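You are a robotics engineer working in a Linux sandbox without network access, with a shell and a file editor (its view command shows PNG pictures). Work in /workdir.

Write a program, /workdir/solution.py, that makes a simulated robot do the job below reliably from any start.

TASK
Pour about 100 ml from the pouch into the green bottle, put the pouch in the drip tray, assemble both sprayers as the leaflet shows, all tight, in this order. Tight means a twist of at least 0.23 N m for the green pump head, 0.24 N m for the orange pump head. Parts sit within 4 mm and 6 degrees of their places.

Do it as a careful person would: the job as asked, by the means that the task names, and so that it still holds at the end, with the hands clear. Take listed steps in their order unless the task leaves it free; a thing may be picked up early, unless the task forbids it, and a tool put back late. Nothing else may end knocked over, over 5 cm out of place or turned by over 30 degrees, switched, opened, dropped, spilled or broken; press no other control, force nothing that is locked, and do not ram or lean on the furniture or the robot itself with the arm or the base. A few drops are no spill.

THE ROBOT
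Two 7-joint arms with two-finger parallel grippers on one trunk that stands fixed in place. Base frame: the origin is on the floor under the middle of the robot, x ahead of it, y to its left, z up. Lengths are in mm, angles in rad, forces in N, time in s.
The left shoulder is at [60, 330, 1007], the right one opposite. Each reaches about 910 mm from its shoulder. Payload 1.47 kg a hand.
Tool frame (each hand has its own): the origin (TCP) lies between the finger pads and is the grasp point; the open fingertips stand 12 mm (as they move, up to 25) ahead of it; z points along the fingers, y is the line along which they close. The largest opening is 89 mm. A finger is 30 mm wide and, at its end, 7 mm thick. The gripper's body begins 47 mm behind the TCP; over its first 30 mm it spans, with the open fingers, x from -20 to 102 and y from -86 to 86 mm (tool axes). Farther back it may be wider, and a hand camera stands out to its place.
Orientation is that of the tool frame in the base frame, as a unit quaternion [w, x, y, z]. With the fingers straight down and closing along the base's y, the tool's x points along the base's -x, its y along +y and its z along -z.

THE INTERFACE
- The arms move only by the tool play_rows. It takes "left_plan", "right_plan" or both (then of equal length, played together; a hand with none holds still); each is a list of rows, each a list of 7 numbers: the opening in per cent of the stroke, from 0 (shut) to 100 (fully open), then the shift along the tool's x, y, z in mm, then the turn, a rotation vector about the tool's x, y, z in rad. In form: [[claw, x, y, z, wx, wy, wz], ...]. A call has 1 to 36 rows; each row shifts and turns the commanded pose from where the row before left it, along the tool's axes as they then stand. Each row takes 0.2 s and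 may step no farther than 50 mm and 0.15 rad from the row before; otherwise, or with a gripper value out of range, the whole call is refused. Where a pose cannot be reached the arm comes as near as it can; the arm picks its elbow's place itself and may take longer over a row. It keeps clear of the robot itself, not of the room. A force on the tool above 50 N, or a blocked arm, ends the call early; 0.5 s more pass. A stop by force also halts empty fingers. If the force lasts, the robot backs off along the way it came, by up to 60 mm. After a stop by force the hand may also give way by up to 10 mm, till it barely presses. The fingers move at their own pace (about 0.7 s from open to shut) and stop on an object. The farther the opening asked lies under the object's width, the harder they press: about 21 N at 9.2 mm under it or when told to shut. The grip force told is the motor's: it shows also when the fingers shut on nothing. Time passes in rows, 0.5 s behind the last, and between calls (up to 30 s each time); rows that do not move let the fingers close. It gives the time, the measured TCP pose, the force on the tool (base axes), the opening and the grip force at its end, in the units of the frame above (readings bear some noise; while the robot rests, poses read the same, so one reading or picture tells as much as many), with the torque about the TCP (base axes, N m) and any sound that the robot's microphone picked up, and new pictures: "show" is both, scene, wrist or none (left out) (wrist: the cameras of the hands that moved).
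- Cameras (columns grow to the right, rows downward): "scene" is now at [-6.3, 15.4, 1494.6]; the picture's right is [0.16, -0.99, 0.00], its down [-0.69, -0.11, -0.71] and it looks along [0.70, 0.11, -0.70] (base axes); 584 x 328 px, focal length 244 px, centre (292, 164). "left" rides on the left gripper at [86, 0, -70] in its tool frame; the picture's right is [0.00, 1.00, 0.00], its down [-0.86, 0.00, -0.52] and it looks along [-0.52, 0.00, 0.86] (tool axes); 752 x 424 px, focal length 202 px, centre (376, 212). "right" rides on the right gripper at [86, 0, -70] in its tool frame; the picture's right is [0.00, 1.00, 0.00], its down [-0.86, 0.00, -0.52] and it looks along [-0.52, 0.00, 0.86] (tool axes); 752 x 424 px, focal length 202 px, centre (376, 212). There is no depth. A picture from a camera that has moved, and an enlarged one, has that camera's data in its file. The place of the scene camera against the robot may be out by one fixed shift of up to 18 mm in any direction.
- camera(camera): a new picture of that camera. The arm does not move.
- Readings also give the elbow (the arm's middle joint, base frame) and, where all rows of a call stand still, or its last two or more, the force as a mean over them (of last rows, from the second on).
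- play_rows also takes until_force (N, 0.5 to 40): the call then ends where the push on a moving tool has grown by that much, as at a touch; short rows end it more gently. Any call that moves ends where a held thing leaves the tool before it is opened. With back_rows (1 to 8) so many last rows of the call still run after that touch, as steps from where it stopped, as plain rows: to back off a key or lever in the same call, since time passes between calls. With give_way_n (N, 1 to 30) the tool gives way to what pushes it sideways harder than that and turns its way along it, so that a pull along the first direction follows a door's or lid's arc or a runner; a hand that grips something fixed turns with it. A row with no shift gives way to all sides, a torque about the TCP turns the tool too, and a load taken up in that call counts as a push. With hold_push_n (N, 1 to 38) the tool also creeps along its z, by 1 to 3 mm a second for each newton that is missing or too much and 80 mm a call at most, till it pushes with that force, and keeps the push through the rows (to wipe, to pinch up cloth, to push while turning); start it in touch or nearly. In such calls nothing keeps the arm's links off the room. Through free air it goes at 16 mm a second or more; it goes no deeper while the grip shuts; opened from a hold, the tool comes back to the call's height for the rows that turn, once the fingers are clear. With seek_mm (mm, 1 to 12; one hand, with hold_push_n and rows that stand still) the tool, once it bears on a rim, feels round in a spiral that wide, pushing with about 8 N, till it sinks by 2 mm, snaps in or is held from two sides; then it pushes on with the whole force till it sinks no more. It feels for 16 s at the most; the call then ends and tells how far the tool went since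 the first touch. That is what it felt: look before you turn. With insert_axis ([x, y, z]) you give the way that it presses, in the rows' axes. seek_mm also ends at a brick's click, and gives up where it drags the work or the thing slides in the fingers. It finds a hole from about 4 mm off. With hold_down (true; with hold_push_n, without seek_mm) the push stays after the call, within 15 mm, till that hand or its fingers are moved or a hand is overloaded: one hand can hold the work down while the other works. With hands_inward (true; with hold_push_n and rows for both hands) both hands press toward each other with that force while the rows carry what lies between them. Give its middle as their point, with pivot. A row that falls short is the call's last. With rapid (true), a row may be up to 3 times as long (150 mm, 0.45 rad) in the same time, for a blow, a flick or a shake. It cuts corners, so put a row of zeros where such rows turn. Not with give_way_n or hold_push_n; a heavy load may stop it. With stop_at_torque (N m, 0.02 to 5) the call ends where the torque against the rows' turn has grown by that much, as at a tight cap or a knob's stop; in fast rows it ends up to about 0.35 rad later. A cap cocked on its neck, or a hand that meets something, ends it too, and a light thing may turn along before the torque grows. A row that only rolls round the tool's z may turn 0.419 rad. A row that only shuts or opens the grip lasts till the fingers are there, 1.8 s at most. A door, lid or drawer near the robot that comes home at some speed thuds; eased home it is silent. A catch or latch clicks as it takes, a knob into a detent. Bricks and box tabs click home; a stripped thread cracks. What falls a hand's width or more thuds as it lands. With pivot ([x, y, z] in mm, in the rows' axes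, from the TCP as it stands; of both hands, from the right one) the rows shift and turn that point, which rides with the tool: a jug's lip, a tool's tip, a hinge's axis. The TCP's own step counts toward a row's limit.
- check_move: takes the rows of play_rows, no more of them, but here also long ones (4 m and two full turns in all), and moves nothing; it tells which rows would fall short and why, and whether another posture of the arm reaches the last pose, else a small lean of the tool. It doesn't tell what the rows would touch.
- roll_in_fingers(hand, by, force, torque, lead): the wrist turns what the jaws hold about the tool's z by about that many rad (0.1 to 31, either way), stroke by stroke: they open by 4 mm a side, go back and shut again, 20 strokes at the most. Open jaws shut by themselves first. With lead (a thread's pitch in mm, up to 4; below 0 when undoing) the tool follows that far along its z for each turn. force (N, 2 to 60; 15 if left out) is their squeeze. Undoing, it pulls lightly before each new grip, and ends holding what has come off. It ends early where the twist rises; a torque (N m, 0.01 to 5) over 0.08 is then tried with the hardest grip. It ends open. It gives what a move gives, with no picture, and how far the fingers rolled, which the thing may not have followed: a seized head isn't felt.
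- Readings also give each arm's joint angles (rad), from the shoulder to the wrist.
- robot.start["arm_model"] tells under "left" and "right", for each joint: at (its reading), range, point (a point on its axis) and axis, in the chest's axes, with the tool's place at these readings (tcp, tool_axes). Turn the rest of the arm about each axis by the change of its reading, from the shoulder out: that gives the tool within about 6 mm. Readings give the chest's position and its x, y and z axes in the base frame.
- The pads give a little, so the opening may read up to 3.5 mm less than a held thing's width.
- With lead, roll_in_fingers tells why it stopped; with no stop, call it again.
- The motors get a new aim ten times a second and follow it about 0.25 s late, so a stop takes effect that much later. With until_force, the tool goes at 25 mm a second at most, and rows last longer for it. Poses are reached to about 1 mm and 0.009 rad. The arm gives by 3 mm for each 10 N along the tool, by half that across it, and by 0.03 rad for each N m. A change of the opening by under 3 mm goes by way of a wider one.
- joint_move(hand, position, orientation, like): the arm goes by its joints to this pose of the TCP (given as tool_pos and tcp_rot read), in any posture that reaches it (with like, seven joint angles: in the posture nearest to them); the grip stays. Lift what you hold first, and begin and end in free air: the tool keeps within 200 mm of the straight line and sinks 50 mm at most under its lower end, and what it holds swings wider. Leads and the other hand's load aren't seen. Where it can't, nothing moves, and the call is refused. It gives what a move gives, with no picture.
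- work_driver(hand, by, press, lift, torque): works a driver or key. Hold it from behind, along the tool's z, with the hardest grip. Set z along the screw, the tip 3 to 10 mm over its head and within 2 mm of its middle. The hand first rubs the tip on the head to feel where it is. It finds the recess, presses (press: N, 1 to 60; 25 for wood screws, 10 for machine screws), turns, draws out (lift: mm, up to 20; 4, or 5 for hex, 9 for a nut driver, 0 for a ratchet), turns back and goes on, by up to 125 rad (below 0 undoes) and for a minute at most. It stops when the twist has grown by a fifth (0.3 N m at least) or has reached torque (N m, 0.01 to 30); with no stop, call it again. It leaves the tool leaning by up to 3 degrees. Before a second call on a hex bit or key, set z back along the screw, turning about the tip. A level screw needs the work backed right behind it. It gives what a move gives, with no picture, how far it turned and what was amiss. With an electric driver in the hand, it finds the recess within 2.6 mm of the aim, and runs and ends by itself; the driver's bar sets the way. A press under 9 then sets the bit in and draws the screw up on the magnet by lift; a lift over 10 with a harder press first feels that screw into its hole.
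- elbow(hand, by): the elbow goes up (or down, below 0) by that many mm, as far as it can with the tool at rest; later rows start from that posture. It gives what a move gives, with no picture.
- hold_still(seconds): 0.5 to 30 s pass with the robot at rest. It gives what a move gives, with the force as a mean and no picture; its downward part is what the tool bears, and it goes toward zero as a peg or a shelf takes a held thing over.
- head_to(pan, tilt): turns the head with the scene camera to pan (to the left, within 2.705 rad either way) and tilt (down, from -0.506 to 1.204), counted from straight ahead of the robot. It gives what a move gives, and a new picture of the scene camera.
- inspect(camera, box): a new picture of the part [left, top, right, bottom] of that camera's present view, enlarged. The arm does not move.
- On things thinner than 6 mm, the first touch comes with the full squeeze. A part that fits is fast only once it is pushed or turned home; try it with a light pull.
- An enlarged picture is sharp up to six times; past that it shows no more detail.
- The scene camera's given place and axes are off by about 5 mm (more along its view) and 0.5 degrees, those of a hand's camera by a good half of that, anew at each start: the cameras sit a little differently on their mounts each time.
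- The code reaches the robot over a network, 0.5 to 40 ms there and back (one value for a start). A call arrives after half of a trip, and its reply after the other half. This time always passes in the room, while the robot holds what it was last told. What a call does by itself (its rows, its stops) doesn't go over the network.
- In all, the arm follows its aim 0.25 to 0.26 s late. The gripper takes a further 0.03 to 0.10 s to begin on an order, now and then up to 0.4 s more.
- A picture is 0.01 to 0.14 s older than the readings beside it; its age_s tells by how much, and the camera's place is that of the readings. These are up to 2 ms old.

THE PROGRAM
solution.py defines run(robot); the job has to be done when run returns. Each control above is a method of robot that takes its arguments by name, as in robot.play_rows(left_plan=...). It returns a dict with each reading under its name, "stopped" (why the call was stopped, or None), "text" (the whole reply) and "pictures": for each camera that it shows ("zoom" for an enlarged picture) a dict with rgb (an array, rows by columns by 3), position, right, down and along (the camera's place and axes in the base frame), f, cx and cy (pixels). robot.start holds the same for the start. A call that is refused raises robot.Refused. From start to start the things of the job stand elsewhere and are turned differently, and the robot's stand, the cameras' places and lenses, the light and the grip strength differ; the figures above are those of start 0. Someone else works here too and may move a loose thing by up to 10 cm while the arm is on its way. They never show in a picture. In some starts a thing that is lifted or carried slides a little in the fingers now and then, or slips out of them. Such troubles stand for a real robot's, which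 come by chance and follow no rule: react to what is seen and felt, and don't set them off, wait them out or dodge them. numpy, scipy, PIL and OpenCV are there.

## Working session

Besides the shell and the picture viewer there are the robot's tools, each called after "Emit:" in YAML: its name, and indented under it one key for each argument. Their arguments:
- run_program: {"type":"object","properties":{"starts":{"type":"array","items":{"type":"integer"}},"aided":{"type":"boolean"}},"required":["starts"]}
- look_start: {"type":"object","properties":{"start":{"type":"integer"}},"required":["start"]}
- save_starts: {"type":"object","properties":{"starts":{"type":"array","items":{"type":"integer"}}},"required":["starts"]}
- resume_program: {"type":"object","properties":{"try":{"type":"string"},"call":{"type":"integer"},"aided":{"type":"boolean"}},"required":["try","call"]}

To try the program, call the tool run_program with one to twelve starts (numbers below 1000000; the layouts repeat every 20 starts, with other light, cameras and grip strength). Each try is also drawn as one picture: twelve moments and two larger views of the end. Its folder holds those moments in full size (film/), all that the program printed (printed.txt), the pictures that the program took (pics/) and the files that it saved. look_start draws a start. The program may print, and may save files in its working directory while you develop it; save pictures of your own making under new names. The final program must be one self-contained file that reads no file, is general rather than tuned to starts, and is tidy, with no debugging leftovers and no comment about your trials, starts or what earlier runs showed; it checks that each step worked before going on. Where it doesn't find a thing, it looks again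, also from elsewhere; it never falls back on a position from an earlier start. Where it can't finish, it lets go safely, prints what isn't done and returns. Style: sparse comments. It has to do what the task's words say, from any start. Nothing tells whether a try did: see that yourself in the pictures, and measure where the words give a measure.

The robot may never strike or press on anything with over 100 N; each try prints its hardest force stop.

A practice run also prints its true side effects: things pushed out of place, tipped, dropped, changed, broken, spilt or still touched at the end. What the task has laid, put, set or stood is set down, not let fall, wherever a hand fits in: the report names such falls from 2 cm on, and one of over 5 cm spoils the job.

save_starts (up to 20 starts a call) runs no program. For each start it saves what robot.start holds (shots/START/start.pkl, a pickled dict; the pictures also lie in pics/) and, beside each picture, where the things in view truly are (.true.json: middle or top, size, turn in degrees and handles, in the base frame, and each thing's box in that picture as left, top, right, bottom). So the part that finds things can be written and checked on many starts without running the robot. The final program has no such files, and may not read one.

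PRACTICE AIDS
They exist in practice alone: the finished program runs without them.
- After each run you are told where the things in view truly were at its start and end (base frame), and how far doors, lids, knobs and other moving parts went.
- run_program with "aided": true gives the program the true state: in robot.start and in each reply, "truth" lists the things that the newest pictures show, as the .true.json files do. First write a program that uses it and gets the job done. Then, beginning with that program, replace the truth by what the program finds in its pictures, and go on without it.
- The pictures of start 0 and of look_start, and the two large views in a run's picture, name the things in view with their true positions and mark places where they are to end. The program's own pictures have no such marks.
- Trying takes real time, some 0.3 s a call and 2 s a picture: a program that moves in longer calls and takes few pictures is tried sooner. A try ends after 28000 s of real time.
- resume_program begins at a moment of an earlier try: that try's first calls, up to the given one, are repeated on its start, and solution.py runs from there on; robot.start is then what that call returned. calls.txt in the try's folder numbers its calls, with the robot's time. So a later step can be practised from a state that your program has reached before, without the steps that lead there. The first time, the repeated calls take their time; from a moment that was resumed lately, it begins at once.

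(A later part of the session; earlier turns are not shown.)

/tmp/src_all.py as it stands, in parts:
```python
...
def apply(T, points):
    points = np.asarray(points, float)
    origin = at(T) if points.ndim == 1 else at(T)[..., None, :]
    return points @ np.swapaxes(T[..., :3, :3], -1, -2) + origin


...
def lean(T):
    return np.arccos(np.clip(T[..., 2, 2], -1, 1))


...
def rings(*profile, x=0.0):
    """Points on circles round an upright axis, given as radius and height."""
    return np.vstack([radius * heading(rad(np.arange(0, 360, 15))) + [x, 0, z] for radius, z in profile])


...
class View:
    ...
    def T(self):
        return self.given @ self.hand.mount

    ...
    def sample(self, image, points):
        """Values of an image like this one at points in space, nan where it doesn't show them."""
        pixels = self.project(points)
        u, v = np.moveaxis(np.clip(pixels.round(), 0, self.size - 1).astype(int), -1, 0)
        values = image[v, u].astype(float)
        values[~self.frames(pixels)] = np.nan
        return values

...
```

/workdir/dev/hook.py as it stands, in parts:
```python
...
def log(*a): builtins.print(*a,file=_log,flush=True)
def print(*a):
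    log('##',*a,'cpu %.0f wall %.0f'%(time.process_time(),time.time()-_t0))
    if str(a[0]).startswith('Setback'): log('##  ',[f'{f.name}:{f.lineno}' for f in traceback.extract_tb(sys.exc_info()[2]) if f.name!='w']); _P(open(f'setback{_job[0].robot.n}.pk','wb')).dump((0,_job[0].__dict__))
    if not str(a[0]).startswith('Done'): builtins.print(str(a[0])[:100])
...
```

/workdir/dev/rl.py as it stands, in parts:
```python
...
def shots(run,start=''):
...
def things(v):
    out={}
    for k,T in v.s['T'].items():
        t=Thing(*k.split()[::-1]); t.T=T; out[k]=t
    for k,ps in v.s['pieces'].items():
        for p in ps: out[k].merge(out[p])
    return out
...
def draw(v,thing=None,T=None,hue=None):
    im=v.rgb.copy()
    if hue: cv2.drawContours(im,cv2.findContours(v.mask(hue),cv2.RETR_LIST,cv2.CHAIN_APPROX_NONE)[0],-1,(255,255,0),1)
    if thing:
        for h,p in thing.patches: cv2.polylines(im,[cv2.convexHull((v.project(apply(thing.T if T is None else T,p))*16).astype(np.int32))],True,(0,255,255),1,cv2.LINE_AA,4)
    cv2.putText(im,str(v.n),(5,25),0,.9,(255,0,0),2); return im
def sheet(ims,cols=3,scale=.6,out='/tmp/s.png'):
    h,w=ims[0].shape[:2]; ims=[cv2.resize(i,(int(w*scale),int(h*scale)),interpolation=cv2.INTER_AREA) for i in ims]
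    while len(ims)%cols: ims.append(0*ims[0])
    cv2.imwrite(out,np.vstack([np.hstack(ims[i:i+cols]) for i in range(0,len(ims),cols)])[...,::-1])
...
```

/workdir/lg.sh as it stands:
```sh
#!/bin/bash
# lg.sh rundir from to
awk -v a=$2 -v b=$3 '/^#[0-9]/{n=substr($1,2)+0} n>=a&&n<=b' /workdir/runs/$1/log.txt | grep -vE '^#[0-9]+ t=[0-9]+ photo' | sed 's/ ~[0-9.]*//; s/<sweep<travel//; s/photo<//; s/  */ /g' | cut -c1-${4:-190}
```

View /tmp/s.png

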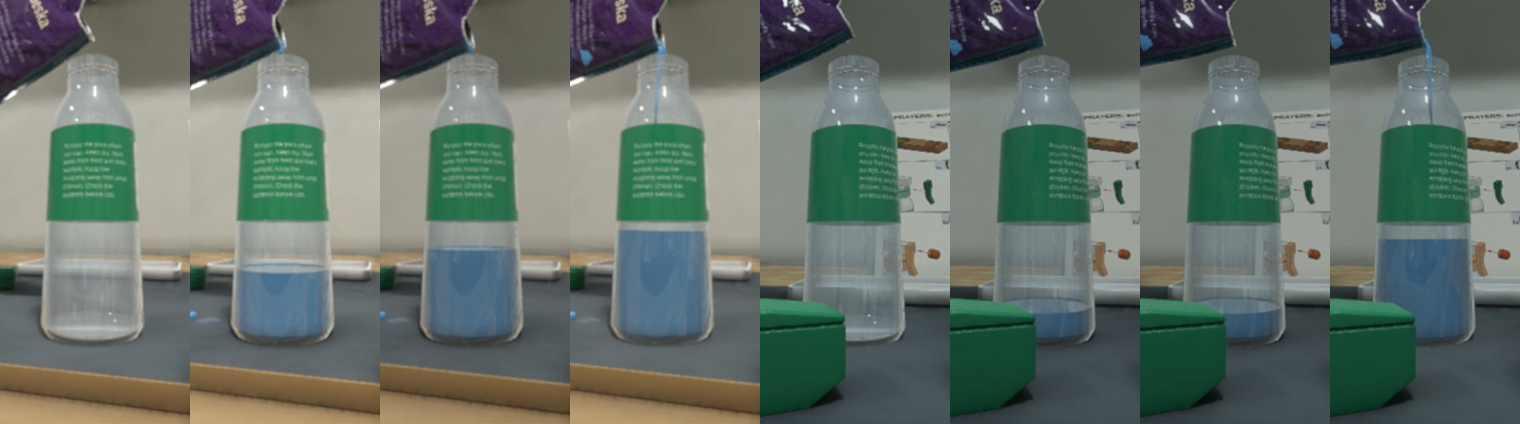

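```bash
cd /workdir/dev; echo $PYTHONPATH; cat > /workdir/py <<'E'
#!/bin/bash
cd /workdir/dev; (echo "from rl import *"; cat) > /workdir/dev/_tmp$$.py; python3 _tmp$$.py "$@"; rm _tmp$$.py
E
chmod +x /workdir/py; /workdir/py <<'E'
V=shots(47,3)
ims=[]
for n in (564,567,571,575,580,585):
    v=V[n]; W=things(v); ims.append(draw(v,W['green tube'],hue='white'))
sheet(ims,2,.9)
E
```

```text
(no output)
```

View /tmp/s.png

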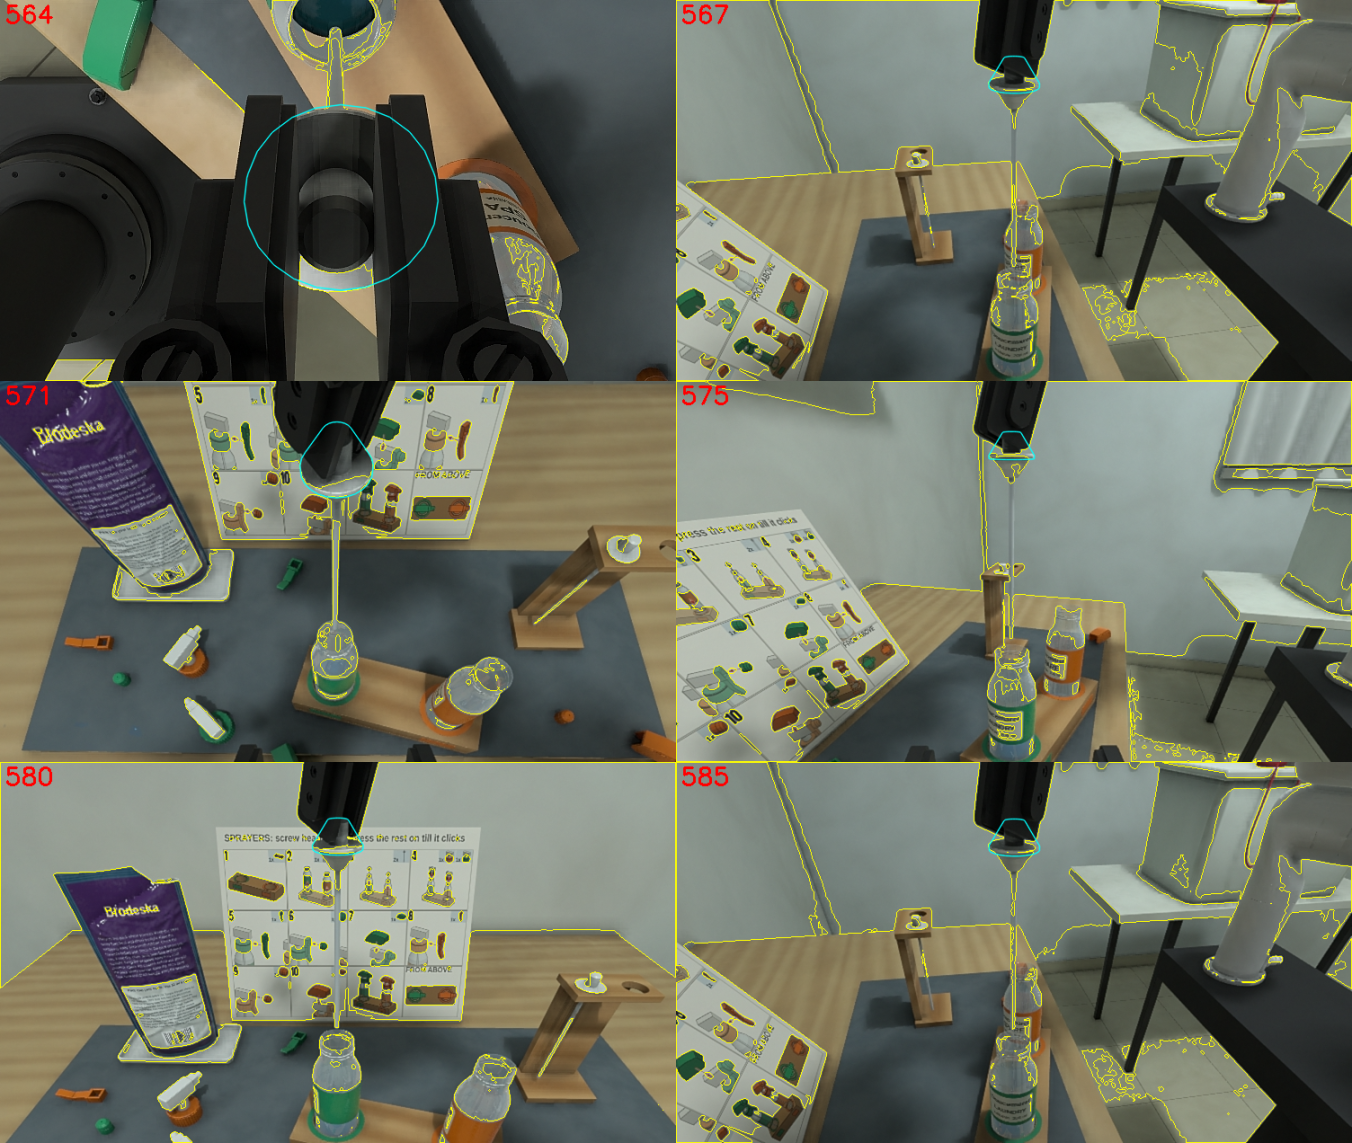

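```bash
cd /workdir; ./lg.sh 047_start16 695 716 150 | grep -v jump; ./lg.sh 047_start18 525 548 150 | grep -v jump; ./py <<'E'
ims=[]
for s,a,b in((16,700,716),(18,530,548)):
  V=shots(47,s)
  for n in V:
    if a<n<=b and 'confirm' in V[n].s['who']:
      v=V[n]; W=things(v); ims.append(draw(v,W['green tube'],hue='white'))
sheet(ims,3,.6)
E
```

```text
#698 pic right closeups<study
#701 pic right closeups<study
 rec green tube [ 710. -296. 770.] lean 0 q 0.70 lead 0.70
== study green tube err [-0.4 0.2 -0. 0. 0. ] tilt 0 age 0
#703 t=1034 jaws<seize<pick R [678.2 -180.4 1034.4] F[0.03 -0.16 -0.14] Tz0.01 w29.3 
#706 pic right confirm<seize
#708 pic right confirm<seize
 fit green tube 1 q [0.] moved [-0. -0. -0.] [-0. -0. 0.]
#711 pic left closeups<confirm
 fit green tube 1 q [0.] moved [-0. -0. -0.] [ 0. 0. -0.]
#715 pic left closeups<confirm
 fit green tube 1 q [0.09] moved [-0.3 -0.1 -0.4] [-0. 0. 0.]
## Setback: the green tube has been moved. cpu 64 wall 2078
## ['attempt:1994', 'fit_tube:1835', 'drop_in:1821', 'take:1581', 'pick:1503', 'seize:1487', 'confirm:1302']
#525 pic right closeups<study
#530 pic right closeups<study
 rec green tube [ 710. -245. 770.] lean 0 q 0.45 lead 0.45
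== study green tube err [-0.1 -0.5 -0. 0. 0. ] tilt 0 age 0
#532 t=740 jaws<seize<pick R [565.0 -311.5 879.5] F[0.2 0.06 0.13] Tz0.0 w28.7 
#537 pic right confirm<seize
#539 pic right confirm<seize
 fit green tube 1 q [0.16] moved [ 0.1 0.1 -0. ] [ 0. -0. -0.]
#543 pic left closeups<confirm
 fit green tube 1 q [0.08] moved [-0.1 -0.3 -0. ] [ 0. 0. -0.]
#547 pic left closeups<confirm
 fit green tube 1 q [0.3] moved [ 0.1 0.1 -0.1] [0. 0. 0.]
## Setback: the green tube has been moved. cpu 43 wall 1540
## ['attempt:1994', 'fit_tube:1835', 'drop_in:1821', 'take:1581', 'pick:1503', 'seize:1487', 'confirm:1302']
```

View /tmp/s.png

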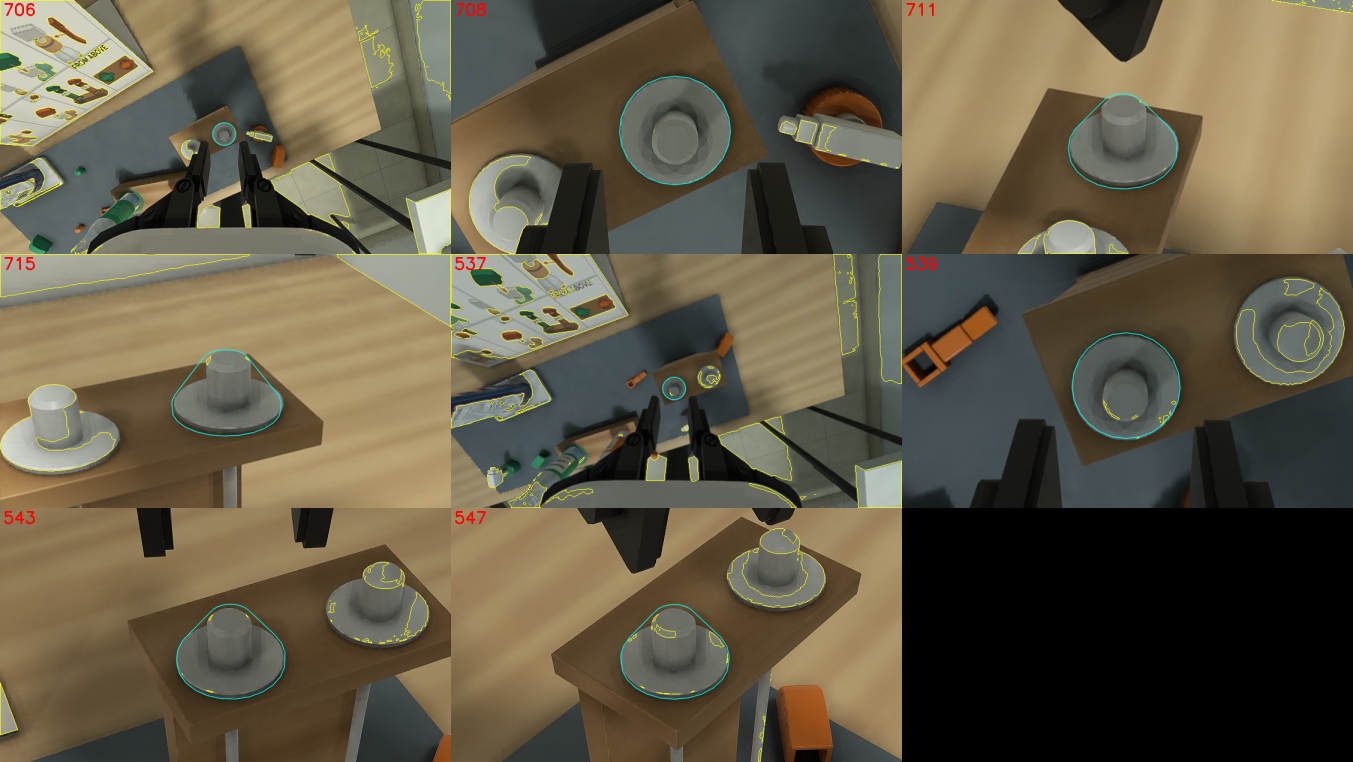

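```bash
cd /workdir; ./py <<'E'
for s,a,b in((16,690,716),(18,520,548),(3,536,556),(0,640,670)):
  V=shots(47,s)
  for n in V:
    if a<n<=b:
      v=V[n]; W=things(v); t=W['green tube']
      sm=cv2.GaussianBlur(v.rgb.astype(np.float32),(0,0),.9); r,g,bb=cv2.split(np.log((sm+4)/(v.hand.grey+4).astype(np.float32)))
      F=np.dstack([r-g,g-bb,g])
      x=v.sample(F,apply(t.T,rings((14,143),(12,143))))
      m=F[(np.abs(F[...,0])<.15)&(np.abs(F[...,1])<.15)&(F[...,2]<.25)&(F[...,2]>-.8)]
      print(s,n,v.s['who'][-2:],np.nanpercentile(x,[10,50,90],axis=0).T.ravel(),'| mat',np.percentile(m,[10,50,90],axis=0).T.ravel() if len(m) else '')
E
```

```text
16 694 ['study', 'closeups'] [ 0.06  0.06  0.07 -0.01 -0.    0.01  0.63  0.77  0.79] | mat [-0.04 -0.03  0.1  -0.06 -0.05  0.1  -0.03 -0.    0.14]
16 698 ['study', 'closeups'] [ 0.06  0.06  0.07 -0.01 -0.01 -0.    0.69  0.73  0.75] | mat [-0.03 -0.02  0.08 -0.06 -0.04  0.04 -0.09 -0.03  0.14]
16 701 ['study', 'closeups'] [ 0.06  0.06  0.07 -0.01 -0.    0.    0.74  0.81  0.82] | mat [-0.04 -0.03  0.   -0.06 -0.05 -0.01 -0.56 -0.08  0.05]
16 706 ['w', 'confirm'] [ 0.05  0.05  0.06  0.02  0.03  0.04 -0.03  0.04  0.12] | mat [-0.03 -0.01  0.09 -0.06 -0.02  0.13 -0.5  -0.02  0.17]
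16 708 ['w', 'confirm'] [ 0.05  0.05  0.06  0.02  0.03  0.05 -0.09  0.06  0.11] | mat [-0.03 -0.01  0.06 -0.05 -0.03  0.05 -0.7  -0.23  0.06]
16 711 ['confirm', 'closeups'] [0.05 0.05 0.06 0.03 0.04 0.05 0.04 0.12 0.16] | mat [-0.04  0.05  0.07 -0.02  0.04  0.05 -0.58  0.02  0.15]
16 715 ['confirm', 'closeups'] [0.05 0.05 0.06 0.04 0.04 0.05 0.03 0.12 0.18] | mat [ 0.05  0.06  0.09  0.03  0.05  0.06 -0.13  0.11  0.22]
18 521 ['study', 'closeups'] [ 0.06  0.07  0.07 -0.01 -0.01  0.    0.67  0.85  0.89] | mat [-0.03 -0.02 -0.01 -0.07 -0.06 -0.05 -0.08  0.06  0.09]
18 525 ['study', 'closeups'] [ 0.06  0.07  0.07 -0.01 -0.01 -0.    0.76  0.82  0.86] | mat [-0.04 -0.02  0.07 -0.07 -0.06  0.01 -0.23 -0.04  0.09]
18 530 ['study', 'closeups'] [ 0.06  0.07  0.07 -0.01 -0.01  0.01  0.62  0.83  0.86] | mat [ 0.01  0.07  0.12 -0.01  0.02  0.1  -0.15  0.15  0.23]
18 537 ['w', 'confirm'] [0.05 0.06 0.07 0.01 0.02 0.03 0.02 0.09 0.16] | mat [-0.03 -0.01  0.1  -0.07 -0.04  0.14 -0.42  0.03  0.22]
18 539 ['w', 'confirm'] [0.05 0.05 0.07 0.01 0.02 0.03 0.04 0.13 0.28] | mat [-0.03 -0.01  0.06 -0.07 -0.06  0.03 -0.48 -0.03  0.1 ]
18 543 ['confirm', 'closeups'] [0.06 0.07 0.08 0.03 0.03 0.04 0.08 0.12 0.21] | mat [-0.02  0.06  0.09 -0.05  0.02  0.04 -0.53 -0.11  0.17]
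18 547 ['confirm', 'closeups'] [0.06 0.07 0.08 0.02 0.03 0.04 0.14 0.19 0.27] | mat [-0.01  0.07  0.1  -0.04  0.02  0.04 -0.46 -0.04  0.21]
3 540 ['study', 'closeups'] [ 0.05  0.05  0.05 -0.02 -0.02 -0.01  0.79  0.82  0.85] | mat [-0.04 -0.03  0.07 -0.07 -0.06  0.02 -0.02  0.04  0.16]
3 544 ['study', 'closeups'] [ 0.05  0.05  0.05 -0.02 -0.02 -0.01  0.67  0.77  0.81] | mat [-0.04 -0.03  0.1  -0.08 -0.07  0.09 -0.05 -0.01  0.16]
3 547 ['study', 'closeups'] [ 0.05  0.05  0.05 -0.02 -0.02 -0.01  0.78  0.83  0.86] | mat [-0.05 -0.03 -0.02 -0.08 -0.07 -0.04 -0.47  0.01  0.06]
3 552 ['w', 'confirm'] [ 0.05  0.05  0.06 -0.02 -0.01  0.01  0.14  0.54  0.8 ] | mat [-0.04 -0.02  0.08 -0.08 -0.06  0.05 -0.48  0.05  0.17]
3 554 ['w', 'confirm'] [ 0.04  0.05  0.05 -0.02 -0.01  0.02  0.2   0.63  0.87] | mat [-0.04 -0.03  0.05 -0.07 -0.06  0.01 -0.4   0.03  0.13]
0 645 ['study', 'closeups'] [0.06 0.06 0.07 0.01 0.01 0.02 0.54 0.69 0.71] | mat [-0.03 -0.02  0.   -0.05 -0.04 -0.02 -0.14 -0.09 -0.05]
0 649 ['study', 'closeups'] [0.06 0.06 0.07 0.01 0.01 0.01 0.64 0.69 0.73] | mat [-0.03 -0.01  0.1  -0.04 -0.03  0.05 -0.13 -0.08  0.18]
0 654 ['study', 'closeups'] [0.06 0.06 0.07 0.01 0.01 0.02 0.55 0.8  0.81] | mat [ 0.06  0.07  0.11  0.02  0.04  0.09 -0.09  0.15  0.23]
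0 660 ['w', 'confirm'] [0.06 0.06 0.07 0.01 0.01 0.04 0.09 0.5  0.77] | mat [-0.02 -0.01  0.09 -0.05 -0.04  0.07 -0.55  0.01  0.14]
0 662 ['w', 'confirm'] [0.06 0.06 0.07 0.   0.01 0.05 0.1  0.55 0.81] | mat [-0.03 -0.01  0.06 -0.04 -0.03  0.05 -0.48 -0.09  0.08]
```

```bash
cd /workdir; ./lg.sh 047_start10 268 440 150 | grep -v -e jump -e pic
```

```text
#268 t=429 weigh<pour<attempt L [677.9 358.7 920.6] F[-0.01 -0.01 -2.7] Tz0.02 w34.2 R [433.9 -533.8 1159.0] F[-0.03 -0.06 -0.02] Tz0.01 w54.7 
 fit pouch 3 q [0.45] moved [ 1.6 1.1 -7. ] [0.7 0.4 0.7]
 fit green bottle 2 q [0.72] moved [0.6 0.2 0. ] [0. 0. 0.]
== examine pouch err [ 1.4 12.7 4.4 0.6 -11.2] tilt 12 age 0 green bottle err [-0.4 -0.8 0. 0. 0. ] tilt 0 age 0 in hand [5.8 1. 2.6] [-0.3 0.7 -0.8]
#280 t=454 pour<attempt<run L [676.9 376.3 956.1] F[-0.7 0.9 -2.2] Tz0.02 w34.2 
 fit pouch 3 q [0.93] moved [-0.3 -4.8 -8.5] [ 5.3 -1.3 -1. ]
 fit green bottle 2 q [0.22] moved [ 0. 0.2 -0. ] [-0. 0. -0.]
 fit pouch 4 q [0.89] moved [ 0.3 0.1 -0.2] [ 0. -0.2 -0.1]
 fit green bottle 3 q [0.22] moved [ 0. 0.2 -0. ] [-0. 0. -0.]
 fit pouch 5 q [0.98] moved [0.2 0.1 0.1] [ 0. -0.2 -0. ]
 fit green bottle 4 q [0.12] moved [ 0.1 0.5 -0. ] [-0. 0. -0.]
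 fit pouch 6 q [1.04] moved [ 0.1 -0. 0.1] [-0. -0.1 0. ]
 fit green bottle 5 q [0.21] moved [ 0.1 0.9 -0. ] [-0. 0. -0.]
 fit pouch 7 q [1.] moved [ 0.1 -0.2 -0.2] [-0.2 0.1 0.1]
 fit green bottle 6 q [0.21] moved [ 0.1 0.9 -0. ] [-0. 0. -0.]
## Setback: the pouch or its place is not to be seen. cpu 43 wall 770
## ['attempt:1994', 'pour:1728', 'examine:1315']
#306 t=490 withdraw<free_hands<attempt L [677.6 358.9 920.8] F[0.2 -0.1 -2.1] Tz-0.01 w34.2 
#310 t=521 weigh<pour<attempt L [677.6 366.3 923.3] F[-0.01 -0.02 -2.73] Tz0.0 w34.2 R [433.6 -534.3 1159.1] F[0.02 0.0 -0.03] Tz0.0 w54.7 
 fit pouch 3 q [0.9] moved [-1.8 -5.1 -3.6] [ 5.6 1.2 -1.5]
 fit green bottle 2 q [0.75] moved [ 0.3 -0.1 0. ] [0. 0. 0.]
== examine pouch err [ 0.9 -1.3 1.9 0.3 -1.4] tilt 7 age 0 green bottle err [-0.1 -0.9 0. 0. 0. ] tilt 0 age 0 in hand [-3.4 0.4 10.4] [-0.1 11.3 -0.3
#322 t=545 pour<attempt<run L [678.9 387.8 964.7] F[-0.2 -0.4 -2.7] Tz0.0 w34.2 
 fit pouch 3 q [0.78] moved [-0. 0.5 0.8] [ 1.6 -3.3 -0.1]
 fit green bottle 2 q [0.07] moved [ 0.1 0.2 -0. ] [-0. 0. -0.]
 fit pouch 4 q [0.91] moved [ 0.3 0.3 -0.1] [ 0.2 -0.4 0.2]
 fit green bottle 3 q [0.15] moved [ 0.1 0.5 -0. ] [-0. 0. -0.]
 fit pouch 5 q [0.8] moved [-0. 0. -0.1] [ 0.1 -0.2 0. ]
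 fit green bottle 4 q [0.15] moved [ 0.1 0.5 -0. ] [-0. 0. -0.]
 fit pouch 6 q [0.89] moved [ 0. 0.1 -0.2] [-0. 0.2 -0. ]
 fit green bottle 5 q [0.21] moved [ 0.2 0.9 -0. ] [-0. 0. -0.]
 fit pouch 7 q [0.87] moved [0.5 0.5 0.4] [ 0. 1.8 -0.7]
 fit green bottle 6 q [0.21] moved [ 0.2 0.9 -0. ] [-0. 0. -0.]
## Setback: the pouch or its place is not to be seen. cpu 44 wall 942
## ['attempt:1994', 'pour:1728', 'examine:1315']
#353 t=598 withdraw<free_hands<attempt L [678.9 366.4 923.9] F[0.2 0.0 -2.6] Tz0.01 w34.2 
 fit pouch 3 q [0.2] moved [-4.4 1.2 -8.9] [0.2 0.9 0.1]
 fit pouch 4 q [0.18] moved [-4.2 -0.3 -9.1] [2. 1.3 0.2]
 fit pouch 5 q [0.37] moved [-4.9 -2. 7.5] [-2.1 1.8 -1.6]
== examine pouch err [-13.9 19.5 46.6 1.5 -40.1] tilt 43 age 0 in hand [-9.2 -4.4 5.5] [ 0.6 12.3 -1.1]
#375 t=634 settle<set_down<free_hands L [568.9 165.2 898.4] F[-1.4 0.6 6.3] Tz0.0 w28.6 
#376 t=634 settle<set_down<free_hands L [569.3 165.7 897.9] F[0.3 0.7 10.5] Tz0.0 w27.9 
#377 t=635 settle<set_down<free_hands L [570.5 165.8 897.1] F[-0.9 1.1 16.0] Tz0.0 w27.9 
#378 t=636 feel<set_down<free_hands L [570.7 165.5 897.8] F[-1.0 -0.5 2.1] Tz-0.05 w28.6 stopped in row 2 (left hand): the force on the tool changed b
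#381 t=666 weigh<pour<attempt L [610.0 350.5 914.7] F[0.01 -0.02 -2.67] Tz0.0 w23.3 R [433.7 -534.1 1159.1] F[-0.06 0.12 0.04] Tz0.05 w54.7 
 fit pouch 3 q [0.45] moved [-0.2 -0.9 -7.5] [-0.4 -2. -3.9]
 fit green bottle 2 q [0.71] moved [-0. 0.2 0. ] [ 0. 0. -0.]
== examine pouch err [-8.6 18.9 11.9 7.2 -7.2] tilt 9 age 0 green bottle err [-0.1 -0.7 0. 0. 0. ] tilt 0 age 0 in hand [-2. -2. 9.9] [ 3.3 11. 2.1]
#394 t=687 pour<attempt<run L [598.5 363.8 964.7] F[-0.2 -0.4 -3.3] Tz0.03 w20.1 
 fit pouch 3 q [0.14] moved [ 5.8 -1.6 2. ] [-2.5 3.7 6.4]
 fit pouch 4 q [0.1] moved [ 5.6 -1.6 2.1] [-2.4 3.7 6.2]
 fit pouch 5 q [0.18] moved [ 8.3 -1.3 1.3] [-2.6 4. 7.3]
 fit pouch 6 q [0.15] moved [ 8.2 -1.2 1.4] [-2.5 4.1 7.4]
 fit pouch 7 q [0.18] moved [9. 0.5 2.8] [-2.1 5.7 4.5]
## Setback: the pouch or its place is not to be seen. cpu 46 wall 1162
## ['attempt:1994', 'pour:1728', 'examine:1315']
#422 t=733 withdraw<free_hands<run L [610.0 352.3 915.6] F[-0.4 0.5 0.1] Tz-0.01 w0.0 stopped in row 9 (left hand): the held thing left the tool; the 
## Not done: pour into the green bottle, put the pouch in the drip tray, set out the holder, fit the green sprayer's bottle, fit the orange sprayer's 
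```

```bash
cd /workdir; ./lg.sh 047_start10 255 268 170 | grep -v -e pic; ./py <<'E'
V=shots(47,10); ims=[]
for n in V:
    if 268<n<=421:
      v=V[n]; W=things(v); c=v.s['truth']['pouch'][0]; print(n,v.hand.name,c['tilt'],round(np.degrees(lean(W['pouch'].T))),end='; ')
      if n<310:
        im=draw(v,W['green bottle'],hue='green'); v.rgb=im; ims.append(draw(v,W['pouch']))
sheet(ims,3,.6)
E
```

```text
#255 t=386 jump L [512.7 -17.9 994.8] F[-0.2 0.4 0.1] Tz0.0 w86.4 
#256 t=388 jump L [539.4 12.3 897.2] F[0.5 -0.1 -0.1] Tz0.04 w86.4 
 fit pouch 1 q [0.59] moved [-0. -0. -0.] [-0. 0. 0.]
 fit pouch 4 q [0.97] moved [ 0. -0.1 -0.1] [-0.1 0.1 0. ]
== confirm pouch err [-0.7 -0.3 1.4 1.5 1.1] tilt 0 age 0
#261 t=391 settle<clasp<seize L [539.3 12.0 897.6] F[0.3 0.2 0.0] Tz-0.03 w86.4 
#262 t=395 feel<clasp<seize L [568.1 66.2 854.5] F[0.2 1.0 0.4] Tz0.01 w86.4 
#263 t=397 jaws<clasp<seize L [568.0 64.1 856.0] F[-0.9 -1.5 1.53] Tz0.01 w35.2 
#265 t=400 jump L [542.6 228.1 943.6] F[-0.3 -0.4 -2.4] Tz0.0 w34.2 
#266 t=402 jump L [678.1 400.7 949.8] F[0.4 -0.1 -3.0] Tz0.0 w34.2 
#267 t=403 jump L [678.3 359.2 920.8] F[0.7 0.5 -2.7] Tz0.02 w34.2 
#268 t=429 weigh<pour<attempt L [677.9 358.7 920.6] F[-0.01 -0.01 -2.7] Tz0.02 w34.2 R [433.9 -533.8 1159.0] F[-0.03 -0.06 -0.02] Tz0.01 w54.7 
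270 left 12 0; 274 right 12 0; 278 right 12 0; 282 left 66 60; 286 right 66 60; 291 right 66 60; 294 right 65 65; 299 right 65 65; 301 right 65 65; 305 right 65 65; 312 left 7 0; 316 right 7 0; 320 right 7 0; 324 left 62 60; 328 right 62 60; 333 right 62 60; 338 right 62 61; 343 right 61 62; 348 right 61 62; 352 right 61 62; 359 left 43 0; 362 right 43 0; 366 right 43 0; 369 right 43 0; 373 right 43 0; 383 left 9 0; 387 right 9 0; 392 right 9 0; 396 left 30 60; 400 right 30 60; 404 right 30 60; 409 right 30 60; 413 right 30 60; 417 right 30 60; 421 right 31 60; 
```

View /tmp/s.png

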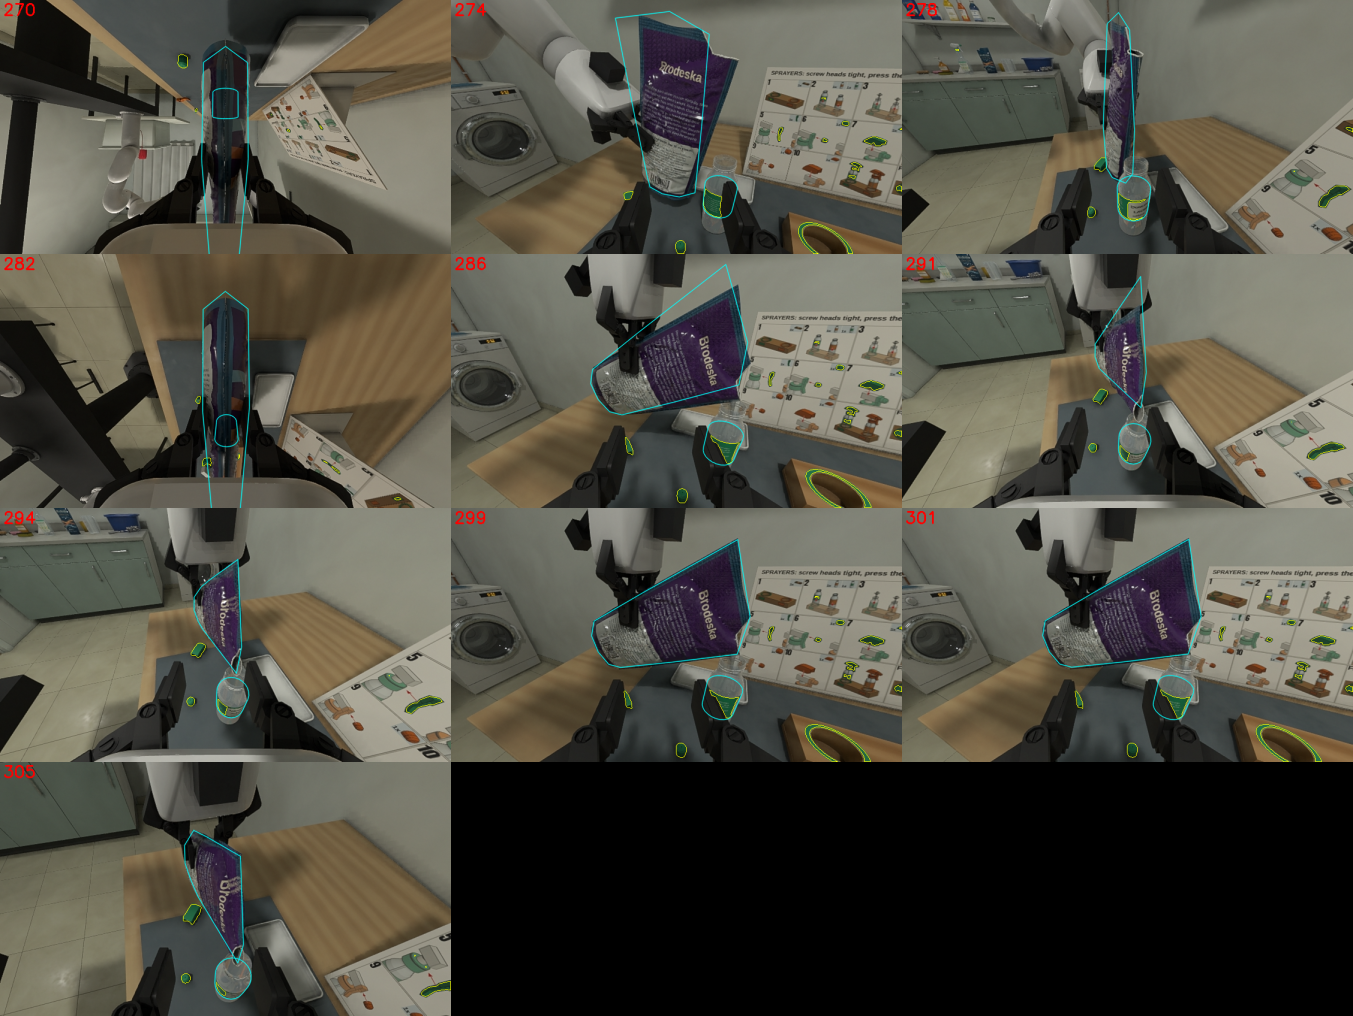

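```bash
cd /workdir; for d in runs/046_* runs/047_*; do echo "${d##*/}: $(grep '== examine' $d/log.txt | sed -E 's/== examine ([a-z ]+) err (\[[^]]*\]) tilt ([0-9]+).* in hand (.*)/\1 t\3 \4/; s/  */ /g; s/\[ /[/g' | tr '\n' ';')"; done | cut -c1-420; ls runs/047_start10; grep -m3 -n "gripper_force" runs/047_start10/calls.txt | cut -c1-200; sed -n 263p runs/047_start10/calls.txt | cut -c1-400; ./lg.sh 047_start10 352 360 170
```

```text
046_start0: 
046_start10: 
046_start11: pouch t1 [-0.4 -1.1 1.7] [-0.1 0.1 -0.4];pouch t1 [-0.3 0. 1.4] [0.4 -0.2 -0.3];pouch t64 [-0.9 0.6 1.6] [0.2 -0.4 0.2];pouch t1 [-1. 1.6 1.6] [0.2 0.2 0.3];
046_start18: pouch t1 [-0.7 0.1 -0.3] [0.3 0. 0. ];pouch t3 [0.4 -0.1 0.9] [-0. 0.5 0. ];pouch t63 [0.7 0.3 0.4] [-0.2 0.2 0.5];pouch t1 [1.1 0.2 1.1] [-0.1 -0.6 0.2];pouch t63 [1.1 0.7 0.4] [-0.2 -0.9 0.6];pouch t0 [1.2 1.3 0.2] [-0.4 -1.2 1. ];
046_start3: green bottle t0 [0.9 0. 0.6] [-0. -0.1 0. ];
046_start7: 
047_start0: pouch t1 [-0.3 -1.6 1.9] [-1.6 -0.3 0.6];pouch t59 [1.3 -0.9 0.7] [-1.8 -1.8 1.3];pouch t2 [1.5 1. 0.4] [-0.8 -3.6 1.6];green bottle t0 [-0.8 0. -0. ] [0. -0.1 0. ];orange bottle t0 [0.2 0.1 0.2] [-0. 0.1 -0. ];
047_start10: green bottle t0 [1. -0.1 -0.2] [0. -0.2 0. ];pouch t1 [0.5 -3.5 -0.4] [-1.9 -0.3 1.1];pouch t12 [5.8 1. 2.6] [-0.3 0.7 -0.8];pouch t7 [-3.4 0.4 10.4] [-0.1 11.3 -0.3];pouch t43 [-9.2 -4.4 5.5] [0.6 12.3 -1.1];pouch t9 [-2. -2. 9.9] [3.3 11. 2.1];
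047_start11: pouch t0 [0.2 -1.3 0.2] [-0.6 0.2 -2.4];pouch t2 [-0.6 0.7 3.5] [0.3 -0.8 0.3];pouch t61 [-0.1 0.7 -3. ] [0.6 -0.5 0.2];pouch t6 [1.3 3.3 3.3] [2.5 -6. 0.2];
047_start15: pouch t1 [-1.6 0.1 2. ] [0.7 0.6 0.7];pouch t60 [-1.1 0.6 2.1] [-0.6 0.8 -0.1];pouch t2 [-0.8 1.2 4.4] [-0.7 2.4 1. ];
047_start16: pouch t1 [5.4 0.3 1.7] [-0. -5.8 -0.8];green bottle t1 [0.7 -0. 0.5] [-0. -0.1 0. ];pouch t1 [-0.2 -2.1 2.9] [0.3 -1.3 -1.4];pouch t61 [0.4 -1.7 2.2] [-0.2 -0.8 0. ];pouch t1 [-0. -0.5 2.8] [-0.9 -0.8 -0.4];green bottle t1 [0.6 0. -0.5] [0. -0.3 0. ];green bottle t2 [0.5 -0.1 -0.2] [0. -0.4 0. ];orange bottle t1 [0.5 0. 1.8] [-0. 0. -0.];
047_start18: pouch t0 [-2.3 -1. 2.9] [0.7 -0.3 0.7];pouch t1 [-0.4 -1.5 1.3] [-0.7 0.7 0.6];pouch t58 [1. -0.1 -0.6] [-1.1 -1.3 1. ];pouch t2 [1.5 -3.7 -1.1] [-4.1 -3.6 -0.4];green bottle t0 [-0.6 -0. 1.6] [0. -0. 0.];orange bottle t0 [0.2 -0. 1.6] [-0. 0. -0.];
047_start3: pouch t0 [-0.1 4.1 9.7] [0.5 -7.5 1.4];pouch t67 [2.8 1.1 10.7] [0.6 -4.3 0.3];pouch t4 [-1.7 -0.9 1.5] [-1.1 -0.2 -0. ];green bottle t0 [-0.9 -0. 1.1] [0. 0. -0.];orange bottle t1 [0.1 0. 0.4] [0. -0.1 0. ];
047_start7: 
calls.txt
film
film.png
log.txt
pics
printed.txt
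setback305.pk
setback352.pk
setback421.pk
shots.pk
solution.py
state0.pk
263 396.8 s play_rows
#352 pic right closeups<examine
 fit pouch 7 q [0.87] moved [0.5 0.5 0.4] [ 0. 1.8 -0.7]
 fit green bottle 6 q [0.21] moved [ 0.2 0.9 -0. ] [-0. 0. -0.]
## Setback: the pouch or its place is not to be seen. cpu 44 wall 942
## ['attempt:1994', 'pour:1728', 'examine:1315']
#353 t=598 withdraw<free_hands<attempt L [678.9 366.4 923.9] F[0.2 0.0 -2.6] Tz0.01 w34.2 
#354 t=601 jump R [433.6 -534.4 1159.1] F[0.8 -0.1 -0.8] Tz0.02 w54.7 
#355 t=601 jump R [434.1 -534.1 1159.2] F[-1.3 -0.1 -0.1] Tz-0.03 w54.7 
#356 t=603 jump L [547.9 358.3 964.2] F[0.2 0.0 -2.9] Tz0.03 w34.2 
#357 t=606 jump L [563.6 162.5 898.8] F[0.4 0.4 -1.7] Tz-0.03 w29.6 
#359 pic left examine<set_down
#360 t=610 jump R [616.6 -38.4 956.5] F[0.7 0.8 0.8] Tz0.01 w54.7 
```

```bash
cd /workdir; ./lg.sh 047_start10 205 245 150 | grep -v -e pic | grep -v 'jump.* R '; ./py <<'E'
V=shots(47,10); ims=[]
for n in (316,328,362,366,387,400):
      v=V[n]; W=things(v); ims.append(draw(v,W['pouch']))
sheet(ims,3,.6)
E
```

```text
#205 t=312 jump L [405.1 113.2 1117.3] F[0.2 0.8 0.1] Tz0.0 w53.7 
#206 t=316 jump L [590.4 214.8 1029.0] F[0.2 0.4 -0.2] Tz-0.03 w53.7 
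 rec pouch [567. 99. 749.] lean 0 q 0.86 lead 0.61
== study pouch err [-0.7 1.8 0.4 1.1 0. ] tilt 0 age 0
#211 t=323 jump L [582.3 130.6 1054.6] F[-0.8 -0.3 -0.5] Tz0.02 w67.6 
#212 t=324 jump L [577.5 100.1 1035.6] F[0.6 0.3 0.0] Tz0.01 w67.6 
 fit pouch 1 q [0.43] moved [-0. -0. -0.] [-0. 0. -0.]
 fit pouch 4 q [0.78] moved [-0.1 -0.3 -0. ] [-0. 0. 0.1]
== confirm pouch err [-0.8 1.6 0.4 1.1 0. ] tilt 0 age 0
#218 t=328 settle<clasp<seize L [576.4 100.2 1036.0] F[0.5 -0.4 -0.3] Tz0.0 w67.6 
#219 t=328 settle<clasp<seize L [577.5 100.1 1035.9] F[-0.6 -0.5 0.1] Tz0.0 w67.6 
#220 t=332 feel<clasp<seize L [577.0 99.4 961.4] F[0.6 0.5 0.1] Tz0.01 w67.6 
#221 t=333 jaws<clasp<seize L [577.5 99.1 961.9] F[0.0 -0.08 0.27] Tz-0.01 w17.5 
#224 t=338 jump L [582.5 93.0 1006.3] F[-0.6 0.4 -2.6] Tz0.0 w17.5 
 fit pouch 3 q [1.] moved [ 0.8 -0.3 0.9] [ 1.2 1.4 -1.1]
== examine pouch err [ 1.1 -0.5 1.3 -0.4 0.9] tilt 1 age 0 in hand [ 0.5 -3.5 -0.4] [-1.9 -0.3 1.1]
#236 t=357 settle<set_down<take L [579.9 94.2 1004.8] F[0.0 -0.7 -2.3] Tz-0.01 w17.5 
#237 t=358 settle<set_down<take L [579.9 95.3 1005.1] F[0.6 0.1 -2.7] Tz-0.01 w17.5 
#238 t=359 settle<set_down<take L [579.6 94.0 1005.9] F[-0.4 -0.5 -2.7] Tz-0.02 w17.5 
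#239 t=363 feel<set_down<take L [579.1 94.5 962.1] F[-1.0 0.6 -1.4] Tz-0.01 w17.5 stopped in row 20 (left hand): the force on the tool changed by as m
#240 t=364 jaws<withdraw<let_go L [578.7 94.1 962.5] F[-0.03 0.02 -0.38] Tz0.01 w68.4 
#241 t=366 withdraw<let_go<set_down L [577.6 95.6 1036.6] F[-0.3 -0.2 -0.1] Tz0.0 w68.4 
#242 t=368 jump L [473.7 199.6 1112.8] F[-0.2 0.2 1.1] Tz-0.04 w68.4 
#243 t=370 jump L [544.9 259.2 911.5] F[-0.5 0.7 0.7] Tz-0.03 w68.4 
```

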